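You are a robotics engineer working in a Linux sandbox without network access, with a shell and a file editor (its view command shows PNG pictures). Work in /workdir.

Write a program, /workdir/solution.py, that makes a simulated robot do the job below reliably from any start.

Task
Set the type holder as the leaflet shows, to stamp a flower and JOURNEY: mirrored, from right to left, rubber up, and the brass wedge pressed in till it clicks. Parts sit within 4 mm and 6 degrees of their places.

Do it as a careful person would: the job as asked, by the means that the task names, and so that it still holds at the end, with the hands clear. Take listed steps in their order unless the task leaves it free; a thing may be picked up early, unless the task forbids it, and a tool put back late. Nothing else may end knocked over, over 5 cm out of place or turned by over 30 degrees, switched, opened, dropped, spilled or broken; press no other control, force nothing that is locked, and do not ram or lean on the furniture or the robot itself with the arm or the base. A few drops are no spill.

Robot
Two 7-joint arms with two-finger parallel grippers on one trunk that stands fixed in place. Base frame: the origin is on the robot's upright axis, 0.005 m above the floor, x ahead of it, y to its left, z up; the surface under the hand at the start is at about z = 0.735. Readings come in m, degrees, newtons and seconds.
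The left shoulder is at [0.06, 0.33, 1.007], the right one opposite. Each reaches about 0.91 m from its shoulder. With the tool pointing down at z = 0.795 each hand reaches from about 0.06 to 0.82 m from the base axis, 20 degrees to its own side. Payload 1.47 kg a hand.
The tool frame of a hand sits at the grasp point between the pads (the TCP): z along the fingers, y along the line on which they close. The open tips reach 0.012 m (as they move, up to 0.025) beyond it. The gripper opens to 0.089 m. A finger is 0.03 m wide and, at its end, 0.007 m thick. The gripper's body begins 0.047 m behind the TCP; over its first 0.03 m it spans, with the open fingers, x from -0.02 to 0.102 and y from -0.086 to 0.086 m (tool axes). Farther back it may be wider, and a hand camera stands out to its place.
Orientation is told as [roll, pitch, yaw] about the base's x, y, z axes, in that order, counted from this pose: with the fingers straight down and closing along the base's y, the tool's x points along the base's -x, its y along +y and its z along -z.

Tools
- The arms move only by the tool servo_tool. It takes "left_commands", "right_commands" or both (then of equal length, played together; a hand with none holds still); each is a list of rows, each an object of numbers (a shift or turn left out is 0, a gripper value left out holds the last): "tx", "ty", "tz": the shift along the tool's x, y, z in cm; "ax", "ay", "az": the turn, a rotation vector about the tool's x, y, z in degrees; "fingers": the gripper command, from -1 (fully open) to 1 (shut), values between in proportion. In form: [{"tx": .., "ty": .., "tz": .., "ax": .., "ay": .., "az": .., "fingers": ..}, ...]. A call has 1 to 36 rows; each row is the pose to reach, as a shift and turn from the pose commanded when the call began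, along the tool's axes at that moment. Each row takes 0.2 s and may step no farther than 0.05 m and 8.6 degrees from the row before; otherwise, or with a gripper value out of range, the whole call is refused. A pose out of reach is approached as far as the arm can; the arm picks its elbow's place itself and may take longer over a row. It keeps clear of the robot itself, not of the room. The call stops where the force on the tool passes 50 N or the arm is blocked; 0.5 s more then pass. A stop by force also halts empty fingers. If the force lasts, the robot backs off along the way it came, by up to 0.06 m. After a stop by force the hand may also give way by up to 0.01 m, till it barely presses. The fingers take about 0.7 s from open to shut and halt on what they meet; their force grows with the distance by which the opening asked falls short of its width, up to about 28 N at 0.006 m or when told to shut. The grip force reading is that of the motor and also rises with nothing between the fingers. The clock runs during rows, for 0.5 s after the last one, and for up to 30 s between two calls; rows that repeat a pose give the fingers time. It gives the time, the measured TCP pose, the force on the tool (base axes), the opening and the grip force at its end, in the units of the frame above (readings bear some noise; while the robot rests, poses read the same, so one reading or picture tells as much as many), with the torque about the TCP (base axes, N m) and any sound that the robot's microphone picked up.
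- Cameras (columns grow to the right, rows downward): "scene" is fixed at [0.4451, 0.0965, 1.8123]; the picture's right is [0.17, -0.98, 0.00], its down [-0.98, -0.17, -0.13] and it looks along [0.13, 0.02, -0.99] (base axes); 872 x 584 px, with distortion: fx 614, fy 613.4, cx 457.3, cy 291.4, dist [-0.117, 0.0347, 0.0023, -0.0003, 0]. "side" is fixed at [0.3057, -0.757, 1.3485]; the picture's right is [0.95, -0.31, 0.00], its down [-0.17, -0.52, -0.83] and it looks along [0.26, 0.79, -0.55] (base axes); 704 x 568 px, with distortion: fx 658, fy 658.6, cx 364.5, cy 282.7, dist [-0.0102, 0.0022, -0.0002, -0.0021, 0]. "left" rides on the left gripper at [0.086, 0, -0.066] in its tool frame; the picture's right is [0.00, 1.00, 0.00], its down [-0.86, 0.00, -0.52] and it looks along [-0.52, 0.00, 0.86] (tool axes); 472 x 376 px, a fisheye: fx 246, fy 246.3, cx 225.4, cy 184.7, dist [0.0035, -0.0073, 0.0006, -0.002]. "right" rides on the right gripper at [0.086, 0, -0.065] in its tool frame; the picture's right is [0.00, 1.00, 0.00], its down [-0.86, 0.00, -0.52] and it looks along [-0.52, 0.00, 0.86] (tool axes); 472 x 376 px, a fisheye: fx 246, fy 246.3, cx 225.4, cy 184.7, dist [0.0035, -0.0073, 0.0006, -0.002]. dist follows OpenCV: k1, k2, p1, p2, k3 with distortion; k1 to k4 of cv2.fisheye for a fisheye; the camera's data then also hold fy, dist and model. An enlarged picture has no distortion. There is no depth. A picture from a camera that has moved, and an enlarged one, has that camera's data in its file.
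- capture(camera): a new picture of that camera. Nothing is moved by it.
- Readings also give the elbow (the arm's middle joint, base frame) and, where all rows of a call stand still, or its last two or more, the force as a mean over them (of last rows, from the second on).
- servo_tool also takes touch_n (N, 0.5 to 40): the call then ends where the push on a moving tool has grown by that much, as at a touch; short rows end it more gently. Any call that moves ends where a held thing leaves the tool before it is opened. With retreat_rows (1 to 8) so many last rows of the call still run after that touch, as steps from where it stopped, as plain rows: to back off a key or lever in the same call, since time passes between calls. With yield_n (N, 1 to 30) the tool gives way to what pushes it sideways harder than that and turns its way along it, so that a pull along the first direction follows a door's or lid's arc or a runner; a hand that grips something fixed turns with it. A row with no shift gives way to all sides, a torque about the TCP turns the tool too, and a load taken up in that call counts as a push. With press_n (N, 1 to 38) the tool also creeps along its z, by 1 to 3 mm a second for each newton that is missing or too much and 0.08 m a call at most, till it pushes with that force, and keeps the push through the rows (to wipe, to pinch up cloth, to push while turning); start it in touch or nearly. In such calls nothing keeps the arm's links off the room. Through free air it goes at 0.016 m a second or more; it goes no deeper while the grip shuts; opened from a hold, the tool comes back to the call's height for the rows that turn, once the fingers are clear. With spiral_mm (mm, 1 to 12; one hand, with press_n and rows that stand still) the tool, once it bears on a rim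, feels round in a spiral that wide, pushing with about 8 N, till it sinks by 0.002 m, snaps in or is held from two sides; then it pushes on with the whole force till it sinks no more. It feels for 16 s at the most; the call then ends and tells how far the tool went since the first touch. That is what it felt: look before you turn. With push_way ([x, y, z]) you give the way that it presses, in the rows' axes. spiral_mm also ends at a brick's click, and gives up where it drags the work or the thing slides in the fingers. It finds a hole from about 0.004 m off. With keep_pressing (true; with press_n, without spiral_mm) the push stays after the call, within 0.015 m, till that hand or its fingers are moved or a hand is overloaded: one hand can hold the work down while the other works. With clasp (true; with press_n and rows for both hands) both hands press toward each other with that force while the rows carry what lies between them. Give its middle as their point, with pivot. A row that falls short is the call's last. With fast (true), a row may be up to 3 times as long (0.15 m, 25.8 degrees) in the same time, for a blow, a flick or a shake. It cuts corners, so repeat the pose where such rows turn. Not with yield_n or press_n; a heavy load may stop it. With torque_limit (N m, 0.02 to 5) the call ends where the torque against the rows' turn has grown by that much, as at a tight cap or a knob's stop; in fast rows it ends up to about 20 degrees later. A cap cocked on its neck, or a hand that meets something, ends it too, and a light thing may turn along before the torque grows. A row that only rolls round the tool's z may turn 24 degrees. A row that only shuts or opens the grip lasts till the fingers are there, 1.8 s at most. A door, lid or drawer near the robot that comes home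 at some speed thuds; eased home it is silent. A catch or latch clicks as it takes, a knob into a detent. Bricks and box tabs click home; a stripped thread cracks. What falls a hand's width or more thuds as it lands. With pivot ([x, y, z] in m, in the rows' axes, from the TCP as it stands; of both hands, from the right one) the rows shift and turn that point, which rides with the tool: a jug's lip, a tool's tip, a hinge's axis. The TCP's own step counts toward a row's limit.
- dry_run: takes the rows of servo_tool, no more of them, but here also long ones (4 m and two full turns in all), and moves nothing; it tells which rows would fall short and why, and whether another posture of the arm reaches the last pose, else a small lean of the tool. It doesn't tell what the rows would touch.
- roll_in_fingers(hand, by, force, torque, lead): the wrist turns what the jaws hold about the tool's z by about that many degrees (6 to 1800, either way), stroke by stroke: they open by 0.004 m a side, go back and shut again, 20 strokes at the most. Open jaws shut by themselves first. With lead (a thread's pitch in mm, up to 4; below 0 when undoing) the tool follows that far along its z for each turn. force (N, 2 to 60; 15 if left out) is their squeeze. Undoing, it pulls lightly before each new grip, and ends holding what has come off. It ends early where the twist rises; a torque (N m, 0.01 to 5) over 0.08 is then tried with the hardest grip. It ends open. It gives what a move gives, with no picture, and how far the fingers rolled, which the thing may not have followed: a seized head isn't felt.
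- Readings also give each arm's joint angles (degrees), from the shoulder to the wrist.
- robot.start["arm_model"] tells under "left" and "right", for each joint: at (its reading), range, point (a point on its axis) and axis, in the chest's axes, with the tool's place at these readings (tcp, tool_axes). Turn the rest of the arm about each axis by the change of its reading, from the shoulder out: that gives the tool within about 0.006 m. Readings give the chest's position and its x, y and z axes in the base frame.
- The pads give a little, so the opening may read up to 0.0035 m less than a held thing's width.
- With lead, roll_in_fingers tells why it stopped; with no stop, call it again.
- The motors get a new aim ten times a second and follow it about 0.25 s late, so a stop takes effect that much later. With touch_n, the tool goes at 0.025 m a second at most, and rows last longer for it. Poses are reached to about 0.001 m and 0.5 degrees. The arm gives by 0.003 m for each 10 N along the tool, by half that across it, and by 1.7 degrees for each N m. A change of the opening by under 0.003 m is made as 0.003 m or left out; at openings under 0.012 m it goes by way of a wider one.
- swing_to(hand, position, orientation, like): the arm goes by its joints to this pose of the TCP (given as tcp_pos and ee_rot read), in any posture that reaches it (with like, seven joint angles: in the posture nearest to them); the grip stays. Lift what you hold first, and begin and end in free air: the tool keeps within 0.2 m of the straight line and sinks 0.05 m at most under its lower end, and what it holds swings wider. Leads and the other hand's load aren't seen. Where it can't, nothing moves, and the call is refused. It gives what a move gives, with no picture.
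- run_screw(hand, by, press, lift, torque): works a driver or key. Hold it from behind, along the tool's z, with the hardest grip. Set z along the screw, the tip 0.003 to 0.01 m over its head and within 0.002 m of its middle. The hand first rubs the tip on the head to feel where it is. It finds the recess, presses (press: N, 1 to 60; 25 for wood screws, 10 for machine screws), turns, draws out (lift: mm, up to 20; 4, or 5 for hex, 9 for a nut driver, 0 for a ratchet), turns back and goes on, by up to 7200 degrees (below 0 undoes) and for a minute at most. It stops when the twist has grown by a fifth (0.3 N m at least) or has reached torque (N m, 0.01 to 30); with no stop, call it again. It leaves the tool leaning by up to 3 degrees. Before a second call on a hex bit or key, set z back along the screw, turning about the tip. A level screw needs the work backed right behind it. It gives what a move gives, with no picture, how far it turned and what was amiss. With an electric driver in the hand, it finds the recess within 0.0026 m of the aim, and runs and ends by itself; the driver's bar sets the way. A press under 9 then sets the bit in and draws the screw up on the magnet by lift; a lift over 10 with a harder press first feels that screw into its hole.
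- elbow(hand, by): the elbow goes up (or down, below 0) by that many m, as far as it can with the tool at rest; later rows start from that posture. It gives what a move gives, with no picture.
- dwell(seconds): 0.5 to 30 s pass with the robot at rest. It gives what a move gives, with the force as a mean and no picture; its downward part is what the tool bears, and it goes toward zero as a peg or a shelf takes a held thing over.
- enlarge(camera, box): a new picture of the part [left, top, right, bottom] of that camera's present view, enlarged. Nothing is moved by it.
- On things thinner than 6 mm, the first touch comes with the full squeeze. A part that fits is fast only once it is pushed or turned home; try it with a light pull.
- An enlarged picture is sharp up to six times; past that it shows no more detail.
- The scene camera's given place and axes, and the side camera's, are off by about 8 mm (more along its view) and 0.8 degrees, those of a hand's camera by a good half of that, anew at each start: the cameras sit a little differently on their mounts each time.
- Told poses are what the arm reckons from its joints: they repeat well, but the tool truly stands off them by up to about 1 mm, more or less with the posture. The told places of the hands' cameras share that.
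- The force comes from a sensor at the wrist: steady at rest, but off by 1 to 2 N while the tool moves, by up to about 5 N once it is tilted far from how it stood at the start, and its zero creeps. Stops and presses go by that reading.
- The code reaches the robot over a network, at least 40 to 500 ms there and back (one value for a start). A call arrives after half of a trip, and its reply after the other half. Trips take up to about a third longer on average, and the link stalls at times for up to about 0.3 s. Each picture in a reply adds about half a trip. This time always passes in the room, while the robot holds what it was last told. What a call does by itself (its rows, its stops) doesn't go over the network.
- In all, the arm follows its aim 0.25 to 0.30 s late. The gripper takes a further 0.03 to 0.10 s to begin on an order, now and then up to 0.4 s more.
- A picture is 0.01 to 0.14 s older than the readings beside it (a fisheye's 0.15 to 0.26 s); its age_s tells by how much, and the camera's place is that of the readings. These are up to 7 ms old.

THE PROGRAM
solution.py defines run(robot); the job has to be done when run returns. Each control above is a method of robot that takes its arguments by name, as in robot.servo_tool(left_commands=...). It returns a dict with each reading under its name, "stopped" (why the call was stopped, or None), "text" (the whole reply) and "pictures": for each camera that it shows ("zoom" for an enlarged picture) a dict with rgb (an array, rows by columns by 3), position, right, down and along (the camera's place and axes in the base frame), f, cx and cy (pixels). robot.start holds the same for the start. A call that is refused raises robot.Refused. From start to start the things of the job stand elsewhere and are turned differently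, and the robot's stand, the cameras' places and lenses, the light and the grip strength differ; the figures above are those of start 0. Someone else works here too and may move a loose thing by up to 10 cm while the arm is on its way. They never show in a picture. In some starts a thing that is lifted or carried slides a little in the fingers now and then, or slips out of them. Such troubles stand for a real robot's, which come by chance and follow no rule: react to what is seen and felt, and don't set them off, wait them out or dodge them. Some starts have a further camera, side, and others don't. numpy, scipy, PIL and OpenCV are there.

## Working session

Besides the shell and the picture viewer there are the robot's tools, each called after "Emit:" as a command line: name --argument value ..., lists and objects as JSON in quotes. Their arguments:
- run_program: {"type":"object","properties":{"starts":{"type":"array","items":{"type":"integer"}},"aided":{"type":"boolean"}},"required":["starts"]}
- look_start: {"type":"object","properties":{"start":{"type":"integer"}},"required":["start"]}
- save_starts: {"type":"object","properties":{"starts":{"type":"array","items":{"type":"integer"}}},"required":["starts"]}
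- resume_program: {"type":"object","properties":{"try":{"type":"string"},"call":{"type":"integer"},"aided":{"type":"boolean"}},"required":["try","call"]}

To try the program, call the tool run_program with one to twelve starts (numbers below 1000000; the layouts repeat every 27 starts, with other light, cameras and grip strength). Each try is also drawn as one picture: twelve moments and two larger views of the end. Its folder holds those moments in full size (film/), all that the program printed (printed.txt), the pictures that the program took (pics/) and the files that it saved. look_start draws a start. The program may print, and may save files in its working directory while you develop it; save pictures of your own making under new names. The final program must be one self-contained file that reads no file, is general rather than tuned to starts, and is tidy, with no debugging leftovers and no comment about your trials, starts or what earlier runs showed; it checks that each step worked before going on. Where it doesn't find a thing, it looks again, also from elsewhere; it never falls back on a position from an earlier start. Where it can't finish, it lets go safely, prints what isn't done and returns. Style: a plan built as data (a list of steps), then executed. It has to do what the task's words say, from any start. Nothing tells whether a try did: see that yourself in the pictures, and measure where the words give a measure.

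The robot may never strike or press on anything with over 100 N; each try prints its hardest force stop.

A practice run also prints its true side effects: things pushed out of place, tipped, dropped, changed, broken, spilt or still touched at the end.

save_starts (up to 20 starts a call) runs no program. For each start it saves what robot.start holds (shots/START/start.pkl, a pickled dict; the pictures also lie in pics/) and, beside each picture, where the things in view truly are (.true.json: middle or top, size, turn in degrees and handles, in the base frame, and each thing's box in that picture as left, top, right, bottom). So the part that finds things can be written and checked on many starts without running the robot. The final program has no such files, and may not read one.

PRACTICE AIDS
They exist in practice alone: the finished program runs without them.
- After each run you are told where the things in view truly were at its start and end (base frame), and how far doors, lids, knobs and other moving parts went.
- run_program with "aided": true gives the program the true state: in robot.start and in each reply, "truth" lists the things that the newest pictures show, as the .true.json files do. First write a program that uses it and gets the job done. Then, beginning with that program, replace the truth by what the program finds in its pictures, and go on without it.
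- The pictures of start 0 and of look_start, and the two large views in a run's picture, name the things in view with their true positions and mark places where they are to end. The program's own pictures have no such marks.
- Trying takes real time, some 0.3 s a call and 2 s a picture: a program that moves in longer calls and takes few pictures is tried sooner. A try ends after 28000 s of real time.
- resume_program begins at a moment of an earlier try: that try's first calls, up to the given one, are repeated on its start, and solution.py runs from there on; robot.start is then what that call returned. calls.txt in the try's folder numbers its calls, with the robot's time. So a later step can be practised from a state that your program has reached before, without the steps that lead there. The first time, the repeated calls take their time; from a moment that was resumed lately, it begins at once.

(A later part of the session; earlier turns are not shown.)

```bash
cd /workdir && cat src/c_finding.py
```

```text
# ------------------------------------------------------------------------------------------------
# Finding things
# ------------------------------------------------------------------------------------------------

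CHANCE = np.random.default_rng(0)


def best_match(image, template, margin):
    """The best correlation with the template's figure and a margin round it, and how far off-centre it is."""
    x, y, width, height = cv2.boundingRect(np.uint8(template > 0.05))
    left, top, spare = max(x - margin, 0), max(y - margin, 0), np.subtract(image.shape, template.shape)
    figure = template[top:y + height + margin, left:x + width + margin]
    region = image[top:top + figure.shape[0] + spare[0], left:left + figure.shape[1] + spare[1]]
    _, score, _, place = cv2.minMaxLoc(cv2.matchTemplate(region, figure, cv2.TM_CCOEFF_NORMED))
    return score, place - spare[::-1] / 2


def paint(canvas, polygons, value):
    """Fill polygons given in pixels from the canvas's middle."""
    middle = (np.array(canvas.shape[::-1]) - 1) / 2
    return cv2.fillPoly(canvas, [np.round((p + middle) * 16).astype(np.int32) for p in polygons], value, shift=4)


def hull(points):
    return cv2.convexHull(np.float32(points))[:, 0]


def within(points, point):
    return cv2.pointPolygonTest(hull(points), (float(point[0]), float(point[1])), False) > 0


def cast(points, eye, z):
    """Where the lines of sight through the points meet the level z (x and y)."""
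    return eye[:2] + (points - eye)[:, :2] * (z - eye[2]) / (points - eye)[:, 2:]


def match_holder(view, near, reach, headings, sizes, step):
    """The pose (within `reach` of a point of the table) and size at which the holder best suits the picture."""
    grid = level_grid(near, reach + 0.18, reach + 0.18, step)
    image = np.clip(view.sample("warm", grid), 0, 0.6) * view.shows(grid)
    matches = []
    for heading, size in itertools.product(headings, sizes):
        pose, template = shift(*near) @ turn("z", heading), np.zeros([2 * round(0.18 / step) + 1] * 2, np.float32)
        for box in HOLDER_IN_CLEATS:
            paint(template, [hull((cast(carry(pose, box * size * MM), view.eye, near[2]) - near[:2]) / step)], 1)
        score, offset = best_match(image, template, margin=round(0.015 / step))
        matches.append((score, shift(*step * offset) @ pose, size))
    score, pose, size = max(matches, key=lambda match: match[0])
    if score < 0.55:
        raise Trouble("the type holder was not found")
    return pose, size


def brass_end_first(view, pose):
    """The holder's pose, turned so that the end with the yellow stop is at -x."""
    def yellowness(end):
        log = view.sample("colour", carry(pose, level_grid([0.091 * end, 0, HOLDER_HEIGHT * MM], 0.003, 0.006, MM)))
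        return np.median(log[..., 1] - log[..., 2] + 0.5 * log[..., 1])
    return pose if yellowness(-1) > yellowness(1) else pose @ turn("z", 180)


def leaflet_points(view, table):
    """Points on the leaflet, which leans back from its front edge, and on the gaps under its sides."""
    step, grid = 0.004, level_grid([0.8, 0.0, table], 0.32, 0.7, 0.004)
    light = view.sample("colour", grid).mean(axis=2)
    paper = np.uint8(((view.sample("warm", grid) > 0.22) | (light > np.percentile(light, 30) + 0.6)) & view.shows(grid))
    paper &= cv2.dilate(cv2.erode(paper, np.ones((13, 13), np.uint8)), np.ones((19, 19), np.uint8))
    edges = []
    for contour in cv2.findContours(paper, cv2.RETR_EXTERNAL, cv2.CHAIN_APPROX_SIMPLE)[0]:
        polygon = cv2.approxPolyDP(contour, 2.5, True)[:, 0] * step + grid[0, 0, :2]
        edges += [(a, b) for a, b in zip(polygon, np.roll(polygon, -1, axis=0))
                  if 0.25 < b[1] - a[1] < 0.6 and abs(b[0] - a[0]) < 0.2 and min(a[0], b[0]) > grid[0, 5, 0]]
    if not edges:
        return np.zeros((0, 3))
    a, b = min(edges, key=lambda edge: edge[0][0] + edge[1][0])
    length, heights = np.linalg.norm(b - a) / 2 + 0.01, np.arange(0, 0.3, 0.012)
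    face = [(x, -LEAFLET_LEAN * z, z) for x in np.arange(-length, length, 0.012) for z in heights]
    sides = [(x, -y, z) for x in (-length, length) for z in heights for y in np.arange(LEAFLET_LEAN * z, 0.2, 0.012)]
    return carry(shift(*(a + b) / 2, table) @ turn("z", bearing(b - a)) @ LEAFLET_MARGIN, face + sides)


def table_map(view, earlier, bench):
    """The spots where things of a part's size lie, the newly come ones first, and the mat's freest spots.

    On the mat, things show by their colour; against the holder and the leaflet, by the change since the earlier view.
    """
    step, middle = 0.002, np.array([0.58, -0.08, bench.table + 0.014])
    grid = level_grid(middle, 0.36, 0.6, step)
    warm, red = (cv2.GaussianBlur(view.sample(cue, grid), (0, 0), 0.7) for cue in ("warm", "red"))
    bare = np.uint8((warm < 0.3) & (np.abs(red) < 0.12) & view.shows(grid))
    _, labels, sizes, _ = cv2.connectedComponentsWithStats(cv2.erode(bare, np.ones((5, 5), np.uint8)))
    mat = np.argwhere(labels == 1 + sizes[1:, cv2.CC_STAT_AREA].argmax())[:, ::-1]
    mat = cv2.fillConvexPoly(np.zeros_like(bare), np.int32(hull(mat)), 1)
    covered, line = np.zeros_like(bare), [bench.box(part, bench.place(part)) for part in PARTS.values()]
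    for points in filter(len, [*bench.holder_boxes(), *line, bench.leaflet]):
        paint(covered, [hull((cast(points, view.eye, middle[2]) - middle[:2]) / step)], 1)
    change = view.sample("colour", grid) - earlier.sample("colour", grid)
    changed = cv2.GaussianBlur(np.linalg.norm(change - np.median(change, axis=(0, 1)), axis=2), (0, 0), 1) > 0.3
    things = np.where(cv2.dilate(covered, np.ones((5, 5), np.uint8)), changed, warm > 0.4) * mat
    _, labels, sizes, _ = cv2.connectedComponentsWithStats(cv2.morphologyEx(things, cv2.MORPH_OPEN, np.ones((3, 3))))
    small = np.float32((labels > 0) & (sizes[labels, cv2.CC_STAT_AREA] * step ** 2 < 0.005))
    new, old = [], []
    while (fill := cv2.GaussianBlur(small, (0, 0), 0.006 / step)).max() > 0.5:
        index = np.unravel_index(fill.argmax(), fill.shape)
        small[np.linalg.norm(grid - grid[index], axis=2) < 0.018] = 0
        (new if changed[index] else old).append(grid[index])
    free = ((warm < 0.3) & (covered == 0)) * cv2.erode(mat, np.ones((31, 31), np.uint8))
    room = cv2.distanceTransform(free, cv2.DIST_L2, 3) * step
    room = np.minimum(room, 0.085) - 0.1 * np.linalg.norm(grid[..., :2] - MEETING_POINT, axis=2)
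    spots = []
    for _ in range(6):
        spots.append(grid[np.unravel_index(room.argmax(), room.shape)])
        room[np.linalg.norm(grid - spots[-1], axis=2) < 0.07] = -1
    return new + old, spots


def surface_points(box, spacing):
    """A grid of points on the faces of a box, given by its corners."""
    sides = box[[4, 2, 1]] - box[0]
    shares = [np.linspace(0, 1, int(length / spacing) + 2) for length in np.linalg.norm(sides, axis=1)]
    shares = np.stack(np.meshgrid(*shares), axis=-1).reshape(-1, 3)
    return box[0] + shares[(shares % 1 == 0).any(axis=1)] @ sides


def pierces(box, starts, end):
    """Whether the lines from the starts to the end pass through a box, given by its corners."""
    to_box = np.linalg.inv(box[[4, 2, 1]] - box[0])
    origins, ways = (starts - box[0]) @ to_box, (end - starts) @ to_box + 1e-9
    shares = np.sort([-origins / ways, (1 - origins) / ways], axis=0)
    return np.maximum(shares[0].max(axis=1), 0) < np.minimum(shares[1].min(axis=1), 1)


def is_upright(pose):
    return pose[2, 2] > 0.9


def side_headings(pose):
    """The bearings of a resting part's four upright faces."""
    level = pose[:3, np.argmin(np.abs(pose[2, :3]))]
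    return bearing(level) + np.arange(4) * 90.0


def guess_boxes(part, mm, views, low, high, count=6000):
    """Poses whose box edges run along the pictures' edges: random ones climb uphill, and the worse drop out."""
    edges = edge_points(box_segments(part), 4.0, 0.0, "colour", margin=1.0)
    edges.points += part.radius * edges.outward - part.middle

    def scores(middles, turns, grains):
        axes, total = turns.as_matrix().transpose(0, 2, 1), 0
        points = middles[:, None] + mm * edges.points @ axes
        for view, grain in zip(views, grains):
            pixels = view.project(points)[0]
            along = unit(view.project(points + mm * edges.along @ axes)[0] - pixels) @ [1, -1j]
            column, row = np.clip(np.rint(pixels), 0, np.subtract(grain.shape[::-1], 1)).astype(int).transpose(2, 0, 1)
            shown = face_the_eye(edges, turns.apply(view.eye - middles, inverse=True)[:, None] / mm)
            total += (shown * (grain[row, column] * along ** 2).real).sum(axis=1)
        return total

    middles = low + CHANCE.random((count, 1)) * (high - low) + CHANCE.normal(0, 8 * MM, (count, 3))
    turns = (Rotation.from_rotvec(CHANCE.normal(0, 0.5, (count, 3)) * CHANCE.random((count, 1)))
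             * Rotation.from_rotvec(CHANCE.random((count, 1)) * UP * 2 * np.pi)
             * Rotation.from_matrix(np.array(FACES)[CHANCE.integers(len(FACES), size=count), :3, :3]))
    for blur, rounds in ((2.0, 3), (1.5, 5), (1.2, 8), (0.9, 10), (0.7, 12), (0.5, 15)):
        grains = [view.grain(*np.array([0.25, blur]) * MM * view.project(low)[1]) for view in views]
        best = scores(middles, turns, grains)
        for _ in range(rounds):
            new_middles = middles + CHANCE.normal(0, blur * MM, middles.shape)
            new_turns = Rotation.from_rotvec(CHANCE.normal(0, 0.05 * blur, middles.shape)) * turns
            new = scores(new_middles, new_turns, grains)
            better = (new > best)[:, None]
            middles, best = np.where(better, new_middles, middles), np.maximum(new, best)
            turns = Rotation.from_quat(np.where(better, new_turns.as_quat(), turns.as_quat()))
        keep = np.argsort(-best)[:len(best) // 2]
        middles, turns = middles[keep], turns[keep]
    return [nudge(x) @ shift(*-mm * part.middle) for x in np.hstack([middles, turns.as_rotvec(degrees=True)])]


@dataclass
class Sighting:
    """A part's pose as fitted to pictures, and which of its edge points bear it out."""
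    pose: np.ndarray
    borne_out: np.ndarray

    @property
    def share(self):
        return self.borne_out.sum() / max(len(self.borne_out), 30)

    @property
    def evidence(self):
        return int(self.borne_out.sum() - (~self.borne_out).sum())


def best_of(sightings):
    return max(sightings, key=lambda sighting: sighting.evidence)


@dataclass
class Bench:
    """What is known of the table: its height, the kit's size against nominal, and where things are."""
    table: float
    scale: float = 1.0
    holder: np.ndarray = None
    leaflet: np.ndarray = None
    free_spots: list = None
    poses: dict = field(default_factory=dict)
    seated: set = field(default_factory=set)
    failed_grasps: list = field(default_factory=list)   # the part, where it was, and the fingers' closing line

    @property
    def mm(self):
        return self.scale * MM

    def shape(self, pose):
        return pose @ np.diag([self.mm, self.mm, self.mm, 1.0])

    def middle(self, part, pose):
        return carry(self.shape(pose), part.middle)

    def box(self, part, pose, margin=0.0):
        half = part.size / 2 + margin / self.mm
        return carry(self.shape(pose), corners(part.middle - half, part.middle + half))

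    def holder_boxes(self):
        return [carry(self.shape(self.holder), box) for box in HOLDER_IN_CLEATS]

    def resting(self, part, face, where, heading):
        """The pose of the part lying on the table on that face, its middle over `where`."""
        height = np.abs(face[2, :3]) @ part.size / 2 * self.mm
        return shift(*where[:2], self.table + height) @ turn("z", heading) @ face @ shift(*-part.middle * self.mm)

    def turned(self, part, pose, turning):
        """The pose after a motion about the part's middle, given in the base's axes."""
        pivot = shift(*self.middle(part, pose))
        return pivot @ turning @ inverse(pivot) @ pose

    def place(self, part):
        return self.holder @ shift(PLACES[part.name] * self.mm, 0, FLOOR_HEIGHT * self.mm)

    def is_place(self, part, pose):
        """Whether a pose is the part's place, well within what the job allows. The wedge may not be pressed yet."""
        limits = [2.8 * MM, 2.5 * MM, (6.5 if part is WEDGE else 2.5) * MM, 4.5, 4.5, 4.5]
        return (np.abs(motion(inverse(self.place(part)) @ pose)) < limits).all()

    def touches_mat(self, part, pose):
        return self.box(part, pose)[:, 2].min() < self.table + 0.004

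    def is_seated(self, part):
        return part.name in self.seated

    def loose(self):
        return [part for part in PARTS.values() if not self.is_seated(part)]

    def missing(self):
        return [part for name, part in PARTS.items() if name not in self.poses]

    def explains(self, spot):
        """Whether a loose part is known to lie at the spot."""
        return any(np.linalg.norm((self.middle(PARTS[name], pose) - spot)[:2]) < 0.013
                   for name, pose in self.poses.items() if name not in self.seated)

    def other_boxes(self, part):
        return [self.box(PARTS[name], pose) for name, pose in self.poses.items() if name != part.name]

    def obstacles(self, part):
        """Points on everything but this part."""
        boxes = self.other_boxes(part) + self.holder_boxes()
        return np.vstack([self.leaflet] + [surface_points(box, 0.003) for box in boxes])

    def match(self, part, view, poses, reach):
        """Of poses about one middle, the one that suits the picture best when shifted by up to `reach`."""
        middle = self.middle(part, poses[0])
        image = view.sample("red", level_grid(middle, reach + 0.032, reach + 0.032, MM))
        matches = []
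        for pose in poses:
            shape, template = self.shape(pose), np.zeros((65, 65), np.float32)
            lines = [part.body] + [np.insert(line, 2, TYPE_HEIGHT - 1, axis=1) for line in part.glyph]
            body, *glyph = [(cast(carry(shape, line), view.eye, middle[2]) - middle[:2]) / MM for line in lines]
            paint(template, [hull(body)], 0.45)
            if glyph and unit(view.eye - middle) @ pose[:3, 2] > 0.1:
                paint(template, glyph, 1.0)
            score, offset = best_match(image, cv2.GaussianBlur(template, (0, 0), 0.7), margin=3)
            matches.append((score, shift(*offset * MM) @ pose))
        return max(matches, key=lambda match: match[0])

    def refine(self, part, views, pose, height_doubt=0.3 * MM, edges=all_edges):
        """Fit the place and heading of a part that rests on the mat."""
        def moved(x):
            return self.turned(part, pose, nudge([*x[:3], 0, 0, x[3]]))
        x, borne_out = fit(views, lambda eye: edges(part, eye), lambda x: self.shape(moved(x)),
                           [3 * MM, 3 * MM, height_doubt, 6], (2.5, 1.5, 0.8, 0.5), 0.15)
        return Sighting(moved(x), borne_out)

    def likeness(self, part, view, pose):
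        """How well the red on an upright block's top agrees with its glyph, as a correlation."""
        grid = level_grid([0, 0, TYPE_HEIGHT - 1], part.size[0] / 2 - 1, DEPTH / 2 - 1, 0.5)
        red = view.sample("red", carry(self.shape(pose), grid))
        return np.corrcoef(red.ravel(), is_rubber(part, grid).ravel())[0, 1]

    def identify(self, parts, seen, by_glyph):
        """Note which parts rest at which spots, each with its close view: upright by their glyph, or by shape."""
        found, seen = [], [(spot, view) for spot, view in seen if not self.explains(spot)]
        for part, (spot, view), face in itertools.product(parts, seen, FACES[:1] if by_glyph else FACES):
            poses = [self.resting(part, face, spot, heading) for heading in range(0, 360, 10)]
            score, pose = self.match(part, view, poses, 0.01)
            if score > 0.65:
                sighting = self.refine(part, [view], pose, 1.5 * MM)
                merit, needed = (self.likeness(part, view, sighting.pose), 0.78) if by_glyph else (sighting.share, 0.5)
                middle, heading = self.middle(part, sighting.pose), bearing((sighting.pose @ inverse(face))[:3, 0])
                if merit > needed:
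                    found.append((merit + score, part, self.resting(part, face, middle, heading)))
        for _, part, pose in sorted(found, key=lambda entry: -entry[0]):
            if part.name not in self.poses and not self.explains(self.middle(part, pose)):
                log("survey", part.name, round(_, 2), self.middle(part, pose), round(bearing(pose[:3, 0])), round(pose[2, 2]))
                self.poses[part.name] = pose

    def tell_face(self, part, views, box):
        """Tell on which face and which way round a part rests on the mat, given roughly how its box lies."""
        middle = np.mean([self.middle(part, self.match(part, view, [box], 0.012)[1]) for view in views], axis=0)
        poses = [self.resting(part, face, middle, heading) for face in FACES for heading in side_headings(box)]
        best = max(poses, key=lambda pose: sum(self.refine(part, [view], pose).evidence for view in views))
        sightings = [self.refine(part, [view], best) for view in views]
        return Sighting(self.refine(part, views, best).pose, np.concatenate([s.borne_out for s in sightings]))

    def find_box(self, part, views, low, high):
        """Find a part's box at any tilt, with its middle near the line from low to high."""
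        edges = edge_points(box_segments(part), 1.5, part.radius, "colour", margin=1.0)
        solids = self.other_boxes(part) + [carry(self.shape(self.holder), box) for box in HOLDER_WALLS]
        solids = [box + MM * sum(unit(box[np.arange(8) ^ bit] - box) for bit in (1, 2, 4)) for box in solids]

        def blocked(starts, ends):
            return np.any([pierces(box, starts, ends) for box in solids], axis=0)

        def fitted(pose, with_glyph):
            def moved(x):
                return self.turned(part, pose, nudge(x))

            def edges_from(eye):
                groups = [edges.only(face_the_eye(edges, eye))] + ([glyph_edges(part, eye)] if with_glyph else [])
                shape = self.shape(pose)
                return [group.only(~blocked(carry(shape, group.points), carry(shape, eye))) for group in groups]

            x, borne_out = fit(views, edges_from, lambda x: self.shape(moved(x)),
                               [2 * MM] * 3 + [6] * 3, (1.5, 1, 1), 0.25)
            points = carry(self.shape(moved(x)), np.vstack([edges.points, (edges.points + part.middle) / 2]))
            buried = blocked(points, points) | (points[:, 2] < self.table - 2 * MM)
            return Sighting(moved(x), np.append(borne_out, np.zeros(buried.sum() * len(views), bool)))

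        box = best_of(fitted(pose, False) for pose in guess_boxes(part, self.mm, views, low, high))
        core = shift(z=WOOD_HEIGHT / 2 * self.mm)
        poses = [box.pose @ core @ face @ turn("z", way) @ inverse(core) for face in FACES for way in range(0, 360, 90)]
        return best_of(fitted(pose, True) for pose in poses) if part.glyph else box

    def gauge(self, part, view, pose, spread, edges=top_edges):
        """Fit an upright part by its top, wherever it is; `spread` is the doubt along and about its axes."""
        top = shift(z=part.size[2] * self.mm)
        sightings = []
        for offset in (0, -3, 3, -6, 6, -9, 9):
            start = pose @ top @ shift(x=offset * MM)
            x, borne_out = fit([view], lambda eye: edges(part, eye),
                               lambda x: self.shape(start @ nudge(x) @ inverse(top)),
                               spread, (2.5, 1.5, 1, 0.6, 0.4), 0.12)
            sightings.append(Sighting(start @ nudge(x) @ inverse(top), borne_out))
            if sightings[-1].share > 0.85:
                break
        return max(sightings, key=lambda sighting: sighting.share)

    def calibrate(self, views, doubt, scale_doubt):
        """Fit the holder's pose and size, and the fix that the views share, to pictures from all round."""
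        start, scale, marks = self.holder, self.scale, np.array([[-90.0, 0, 0], [90.0, 0, 0]])
        headings, sizes = bearing(start[:3, 0]) + np.arange(-4, 5, 2), np.arange(0.85, 1.2, 0.03)
        matches = [match_holder(view, start[:3, 3], 0.04, headings, sizes, 2 * MM) for view in views]
        pixels = [view.project(carry(pose, marks * size * MM))[0] for view, (pose, size) in zip(views, matches)]

        def model(x):
            views[0].fix[:] = nudge(x[5:])
            self.holder, self.scale = start @ nudge([*x[:3], 0, 0, x[3]]), scale * (1 + x[4])
            return self.shape(self.holder)

        def misses(x):
            points = carry(model(x), marks)
            seen = [view.project(points) for view in views]
            return np.ravel([(at - mark) / density[:, None] for (at, density), mark in zip(seen, pixels)])

        spread = np.array([doubt] * 3 + [100 * doubt, scale_doubt] + [5 * MM, 5 * MM, 10 * MM] + [0.6] * 3)
        x = adjust(misses, adjust(misses, np.zeros(11), spread, 8 * MM, 30.0), spread, 1.5 * MM)
        x, borne_out = fit(views, holder_edges, model, spread, (3, 3, 2, 1.5, 1, 1), 0.25, start=x)
        model(x)
        self.table = self.holder[2, 3]
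        return borne_out.mean()
```

```bash
cd /workdir && cat src/d_arm.py src/e_grasps.py
```

```text
# ------------------------------------------------------------------------------------------------
# The arms
# ------------------------------------------------------------------------------------------------

DOWN = np.diag([-1.0, 1.0, -1.0, 1.0])
WIDE_OPEN = 0.089
WRIST_BEHIND, WRIST_ASIDE, WRIST_REACH = 0.247, 0.076, 0.638
ARRIVAL = np.array([2 * MM] * 3 + [1.0] * 3)
PARK_HEIGHT, PARK_JOINTS = 0.95, [-40, -45, 0, 155, 0, 70, 0]


def tool_pose(position, heading, pitch=0.0):
    """The tool pointing down with its camera's side towards `heading`, then pitched camera-up."""
    return shift(*position) @ turn("z", heading + 180) @ DOWN @ turn("y", pitch)


def heading_of(tool):
    return bearing(tool[:3, 1]) + 90


def tip_length(opening):
    """How far the fingertips reach beyond the TCP."""
    return float(np.interp(opening, np.array([0, 11, 22, 33, 44, 67, 89]) * MM,
                           np.array([24.0, 24.8, 25.0, 24.4, 23.5, 19.0, 11.9]) * MM))


class Link:
    """The robot's controls, its latest readings, and the sounds that it has heard."""

    def __init__(self, robot):
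        self.robot, self.readings, self.sounds = robot, robot.start, ""

    def call(self, control, **arguments):
        try:
            reply = getattr(self.robot, control)(**arguments)
        except self.robot.Refused as refusal:
            raise Trouble(f"{control} was refused: {refusal}") from refusal
        if "left_tcp_pos" in reply:
            self.readings = reply
        self.sounds += str(reply.get("heard", ""))
        log('heard', reply['heard']) if reply.get('heard') else None
        return reply

    def heard_click(self):
        return "snap" in self.sounds or "click" in self.sounds

    def zoom(self, camera, whole, points):
        """The enlarged part of the camera's whole view that holds the points."""
        rows, columns = whole.picture["rgb"].shape[:2]
        pixels = whole.project(points)[0]
        size = np.clip(pixels.max(axis=0) - pixels.min(axis=0), columns / 6, [columns, rows])
        low = np.clip((pixels.max(axis=0) + pixels.min(axis=0) - size) / 2, 0, [columns, rows] - size)
        box = [int(value) for value in (*low, *(low + size))]
        return View(self.call("enlarge", camera=camera, box=box)["pictures"]["zoom"], whole.fix, whole.tone)


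class Arm:
    def __init__(self, link, hand):
        self.link, self.hand, self.side = link, hand, 1 if hand == "left" else -1
        start = link.robot.start
        self.shoulder = np.add(start["chest position"], start["arm_model"][hand]["point"][0])
        self.bias = np.zeros(3)  # added to its readings, so that both arms agree on where the holder is
        self.camera = View(start["pictures"][hand], np.eye(4), None)
        self.mount = inverse(self.pose) @ self.camera.told
        self.home = tool_pose([0.26, 0.5 * self.side, PARK_HEIGHT], 40 * self.side)
        self.aim = self.pose    # the pose it is told to hold; the readings scatter about that
        self.calibrated = False

    def reading(self, name):
        return np.array(self.link.readings[f"{self.hand}_{name}"], float)

    @property
    def pose(self):
        pose = shift(*self.reading("tcp_pos") + self.bias)
        pose[:3, :3] = Rotation.from_euler("xyz", self.reading("ee_rot"), degrees=True).as_matrix()
        return pose @ DOWN

    @property
    def opening(self):
        return float(self.reading("finger_gap"))

    def outward(self, tool):
        """The bearing from the shoulder to the wrist."""
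        return bearing(carry(tool, [0, 0, -WRIST_BEHIND]) - self.shoulder)

    def twist(self, tool):
        """The wrist's roll: zero with the camera's side outward; it cannot pass 180 degrees."""
        return wrap(heading_of(tool) - self.outward(tool))

    def stretch(self, tool):
        """How far the wrist is from the shoulder."""
        way = carry(tool, [0, 0, -WRIST_BEHIND]) - self.shoulder
        return float(np.linalg.norm(way - WRIST_ASIDE * unit(way - tool[:3, 2] * (way @ tool[:3, 2]))))

    def reaches(self, *tools):
        return all(0.22 < self.stretch(tool) < WRIST_REACH and abs(self.twist(tool)) < 155 for tool in tools)

    def strain(self, tool):
        """A cost that grows towards the ends of the arm's range."""
        leaning_back = max(0.0, -tool[:2, 2] @ unit((tool[:3, 3] - self.shoulder)[:2]) - 0.5)
        return (self.twist(tool) / 120) ** 2 + max(0.0, self.stretch(tool) - 0.6) / 0.02 + 50 * leaning_back

    def waypoints(self, targets, stride):
        """Poses on straight lines through the targets, turning the way round that the wrist allows."""
        poses, start = [], self.aim
        roll = self.side * self.reading("joint angles")[6]
        twist = roll + wrap(self.twist(start) - roll)
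        for end in targets:
            swing = self.twist(end) - twist + wrap(self.outward(end) - self.outward(start))
            if angle_between(start, end) < 20:
                swing = wrap(swing)
            tilt = motion(inverse(start) @ turn("z", -swing) @ end)[3:]
            way = end[:3, 3] - start[:3, 3]
            count = max(1, int(np.ceil(max(np.linalg.norm(way) / stride, np.hypot(swing, np.linalg.norm(tilt)) / 7.5))))
            for share in np.arange(1, count + 1) / count:
                pose = turn("z", share * swing) @ start @ nudge([0, 0, 0, *(share * tilt)])
                pose[:3, 3] = start[:3, 3] + share * way
                poses.append(pose)
            start, twist = end, self.twist(end)
        return poses

    def move(self, *targets, stride=0.04, opening=None, **stops):
        """Move through the targets. Returns the last reply; a stop ends the move."""
        poses = self.waypoints(targets, stride)
        grip = {} if opening is None else {"fingers": float(np.clip(1 - 2 * opening / WIDE_OPEN, -1, 1))}
        for first in range(0, len(poses), 20):
            rows = []
            for pose in poses[first:first + 20]:
                values = motion(inverse(self.aim) @ pose) * [100, 100, 100, 1, 1, 1]
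                rows.append(dict(zip(("tx", "ty", "tz", "ax", "ay", "az"), map(float, values)), **grip))
            reply = self.link.call("servo_tool", **{f"{self.hand}_commands": rows}, **stops)
            miss = motion(inverse(pose) @ self.pose)
            arrived = not reply["stopped"] and np.abs(miss / ARRIVAL).max() < 1
            self.aim = pose @ nudge(0.15 * miss) if arrived else self.pose
            if "left the tool" in str(reply["stopped"]):
                log("lost", self.pose[:3, 3])
                raise Trouble(f"the part slipped out of the {self.hand} hand")
            if reply["stopped"]:
                break
        return reply

    def go(self, *targets, **options):
        """A move through free air, which has to arrive."""
        reply = self.move(*targets, **options)
        miss = np.linalg.norm(self.pose[:3, 3] - targets[-1][:3, 3])
        if miss > 0.012 or angle_between(self.pose, targets[-1]) > 4:
            raise Trouble(f"the {self.hand} hand fell {miss / MM:.0f} mm short ({reply['stopped']})")

    def push(self, way):
        """Shift the aim while the tool bears on something, and so doesn't follow it. Tells whether the call ran out."""
        aim = shift(*way) @ self.aim
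        stopped = self.move(aim, aim)["stopped"]
        self.aim = self.pose if stopped else aim
        return not stopped

    def grip(self, opening):
        self.move(self.aim, opening=opening)

    def park(self):
        """Rise, and swing out of the scene camera's sight into a plain posture with the elbow up."""
        if np.linalg.norm(self.pose[:3, 3] - self.home[:3, 3]) > 0.01:
            if self.pose[2, 3] < PARK_HEIGHT - 0.02:
                way = self.pose[:3, 3] + 0.3 * (self.shoulder - self.pose[:3, 3]) * [1, 1, 0]
                self.move(tool_pose([*way[:2], PARK_HEIGHT], heading_of(self.pose)), opening=WIDE_OPEN)
            home = {"position": self.home[:3, 3].tolist(), "orientation": [0.0, 0.0, wrap(heading_of(self.home) + 180)]}
            try:
                self.link.call("swing_to", hand=self.hand, like=PARK_JOINTS, **home)
            except Trouble:
                self.go(self.home)
                self.link.call("swing_to", hand=self.hand, like=PARK_JOINTS, **home)
            self.aim = self.pose

    def look(self, points):
        """A close picture of the points, once the arm has come to rest."""
        self.link.call("dwell", seconds=0.5)
        self.camera.told = self.pose @ self.mount
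        view = self.link.zoom(self.hand, self.camera, points)
        view.told = shift(*self.bias) @ view.told
        return view


# ------------------------------------------------------------------------------------------------
# Choosing grasps
# ------------------------------------------------------------------------------------------------

CARRY_HEIGHT = 0.052      # of a carried part's foot over the table: clear of the type in the holder
FINGER_WIDTH = 30.0       # mm
FINGER_INSET = 1.5        # mm; the fingers stay this far from the face that meets the line already set
FINGER_PLAYS = (7 * MM, 10.5 * MM, 14 * MM)   # how much wider than the part the fingers may open
TIP_OVER = 80.0           # a part turned this far settles on its next face


def gripper_boxes(width, opening):
    """Low and high corners of the boxes that a hand fills while it shuts from `opening` to `width`."""
    tip, inner, outer = tip_length(width) / MM, width / 2 / MM, opening / 2 / MM
    finger = [(-15, inner, tip - 13, 15, outer + 7.5, tip), (-15, inner, tip - 45, 15, outer + 13, tip - 13),
              (-15, inner, -47, 15, outer + 25, tip - 45)]
    boxes = finger + [(x0, -y1, z0, x1, -y0, z1) for x0, y0, z0, x1, y1, z1 in finger]
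    boxes += [(-22, -70, -100, 22, 70, -47), (0, -25, -110, 102, 25, -47), (-65, -55, -320, 65, 55, -100)]
    return np.array(boxes).reshape(-1, 2, 3) * MM


def clearance(tool, boxes, obstacles, table):
    """The least distance from the hand to the obstacles and the table."""
    points = carry(inverse(tool), obstacles).T.copy()
    gaps = [((points - np.clip(points, low[:, None], high[:, None])) ** 2).sum(axis=0).min(initial=1)
            for low, high in boxes]
    lowest = tool[2, 3] + np.minimum(boxes[:, 0] * tool[2, :3], boxes[:, 1] * tool[2, :3]).sum(axis=1).min()
    return min(np.sqrt(min(gaps)), lowest - table)


@dataclass
class Move:
    """One way to take a part and put it somewhere."""
    kind: Callable
    arm: Arm
    part: Part
    grasp: np.ndarray     # the tool's pose in the part's frame
    width: float
    opening: float
    goal: np.ndarray      # the part's pose as it is let go
    cost: float


def grasps(bench, part, heading, pitch, offsets, bites, by_faces=True):
    """Grasps from above with the camera's side towards `heading`: (tool in the part's frame, width, cost).

    The fingers meet two faces squarely, or else shut level on whichever edges stand out. The tips reach
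    `bites` (mm) beyond where the contact begins; `offsets` (mm) shift them along their own width.
    """
    pose = bench.poses[part.name]
    closing = turn("z", heading)[:3, 1]
    if by_faces:
        closing = max([*pose[:3, :3].T, *-pose[:3, :3].T], key=closing.dot)
    slope = np.degrees(np.arcsin(closing[2]))
    frame = shift(*bench.middle(part, pose)) @ turn("z", bearing(closing) - 90) @ turn("x", slope)
    _, y, z = carry(inverse(frame), bench.box(part, pose)).T
    width, top = np.ptp(y), min(z[side * y > y.max() - MM].max() for side in (-1, 1))
    for offset, bite in itertools.product(offsets, bites):
        if top - bite * MM < z.max() - MM:
            tool = frame @ tool_pose([offset * MM, 0, top - bite * MM], 0, pitch) @ shift(z=-tip_length(width))
            yield inverse(pose) @ tool, width, (bites[0] - bite) / 2


def on_spot(bench, part, spot, turning):
    """The part's pose when it is turned so and touches the mat at the spot."""
    pose = bench.turned(part, bench.poses[part.name], turning)
    return shift(*(spot - bench.middle(part, pose))[:2], bench.table - bench.box(part, pose)[:, 2].min()) @ pose


# The kinds of move. Each yields (grasp, width, the part's possible goals, cost).

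def seating(bench, part):
    """Straight into the holder. The fingers overhang only towards the brass end, where no type stands yet."""
    pose, full = bench.poses[part.name], min(12.0, FLOOR_HEIGHT + part.size[2] - HOLDER_HEIGHT - 2.5) * bench.scale
    overhang = FINGER_WIDTH / 2 + FINGER_INSET - part.size[0] / 2 * bench.scale
    for alike, side in itertools.product(part.alike, (-1, 1)):
        heading = bearing(side * (pose @ turn("z", alike))[:3, 0])
        for grasp, width, cost in grasps(bench, part, heading, 0, [-side * overhang], [full, 7]):
            yield grasp, width, [bench.place(part) @ turn("z", -alike)], cost


def tipping(bench, part):
    """A quarter turn about the fingers' closing line, which brings the part's top nearer to straight up."""
    pose = bench.poses[part.name]
    for heading, pitch in itertools.product(side_headings(pose), (-20, -12)):
        if turn("z", heading)[:3, 0] @ pose[:3, 2] > 0.9 or pose[2, 2] < -0.9:
            goals = [on_spot(bench, part, spot, turn("z", way) @ turn("y", -TIP_OVER) @ turn("z", -heading))
                     for spot in bench.free_spots for way in (-90, 90)]
            for grasp, width, cost in grasps(bench, part, heading, pitch, [6, 10], [12, 9, 7]):
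                yield grasp, width, goals, cost + (pitch + 20) / 4


def to_free_spot(bench, part, headings, pitches, bites, by_faces):
    pose = bench.poses[part.name]
    spots = [spot for spot in bench.free_spots if np.linalg.norm((spot - pose[:3, 3])[:2]) > 0.04][:2]
    for heading in headings:
        goals = [on_spot(bench, part, spot, turn("z", way - heading)) for spot in spots for way in (-90, 0, 90)]
        for pitch, offset in itertools.product(pitches, (0, -6, 6, -11, 11, -15, 15)):
            for grasp, width, cost in grasps(bench, part, heading, pitch, [offset], bites, by_faces):
                yield grasp, width, goals, cost + abs(pitch) / 10 + (offset / 10) ** 2 + 2 * (not by_faces)


def shifting(bench, part):
    """To a free spot, lying as it does now. The tool may lean to reach farther."""
    return to_free_spot(bench, part, side_headings(bench.poses[part.name]), (0, 15, 28, 40), (11, 6.5), True)


def rescuing(bench, part):
    """To a free spot from wherever it fell, by as little as sticks out."""
    headings, bites = side_headings(bench.poses[part.name]), (14, 11, 8, 6, 4, 2.5, 1.4, 0, -1.5, -3, -5, -7, -10)
    yield from to_free_spot(bench, part, headings, (0, -15, 15, 30), bites, True)
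    yield from to_free_spot(bench, part, [*headings, *side_headings(bench.holder)], (0,), bites, False)


def choose_move(bench, arms, part, kinds):
    """The best move of the first kind that touches nothing else, or None. Rescuing is the last resort.

    A grasp that has failed at this spot counts against its like.
    """
    pose, obstacles = bench.poses[part.name], bench.obstacles(part)
    failures = [closing for name, middle, closing in bench.failed_grasps
                if name == part.name and np.linalg.norm(middle - bench.middle(part, pose)) < 0.008]

    def room(tool, width, play):
        return clearance(tool, gripper_boxes(width, width + play), obstacles, bench.table)

    for kind in [*kinds, rescuing] if len(failures) < 3 else [rescuing, *kinds]:
        best = None
        for grasp, width, goals, cost in sorted(kind(bench, part), key=lambda option: option[-1]):
            tool = pose @ grasp
            cost += sum(5 + 1.5 * closing @ tool[:3, 1] for closing in failures if abs(closing @ tool[:3, 1]) > 0.96)
            if best and best.cost < cost or room(tool, width, FINGER_PLAYS[0]) < 1.2 * MM:
                continue
            leeway, play = max((round(min(play / 2 - MM, room(tool, width, play), 5 * MM) / MM, 1), play)
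                               for play in FINGER_PLAYS)
            cost += (5 - leeway) * (0.3 if kind is rescuing else 1) + 0.3 * (FINGER_PLAYS[-1] - play) / MM
            for arm, goal in itertools.product(arms, goals):
                ends = [tool, goal @ grasp]
                total = cost + sum(arm.strain(end) for end in ends) + 5 * np.linalg.norm(goal[:2, 3] - MEETING_POINT)
                if ((not best or total < best.cost)
                        and arm.reaches(*ends, *(shift(z=CARRY_HEIGHT) @ end for end in ends))
                        and (kind is seating or room(goal @ grasp, width, play) > MM)):
                    best = Move(kind, arm, part, grasp, width, width + play, goal, total)
        if best:
            return best
    return None


def choose_press(bench, arms):
    """The arm and tool pose that put the shut fingertips on the wedge, clear of the taller type beside it."""
    options = []
    for arm, side in itertools.product(arms, (-90, 90)):
        tips = carry(bench.shape(bench.holder), [PLACES[WEDGE.name] - 3, 0, FLOOR_HEIGHT + WEDGE.size[2]])
        tool = tool_pose(tips + UP * tip_length(0), bearing(bench.holder[:3, 0]) + side)
        if arm.reaches(tool) and clearance(tool, gripper_boxes(0, 0), bench.obstacles(WEDGE), bench.table) > 0.5 * MM:
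            options.append((arm.strain(tool) + np.linalg.norm(arm.pose[:3, 3] - tips), arm, tool))
    if not options:
        raise Trouble("no hand can get at the wedge")
    return min(options, key=lambda option: option[0])[1:]
```

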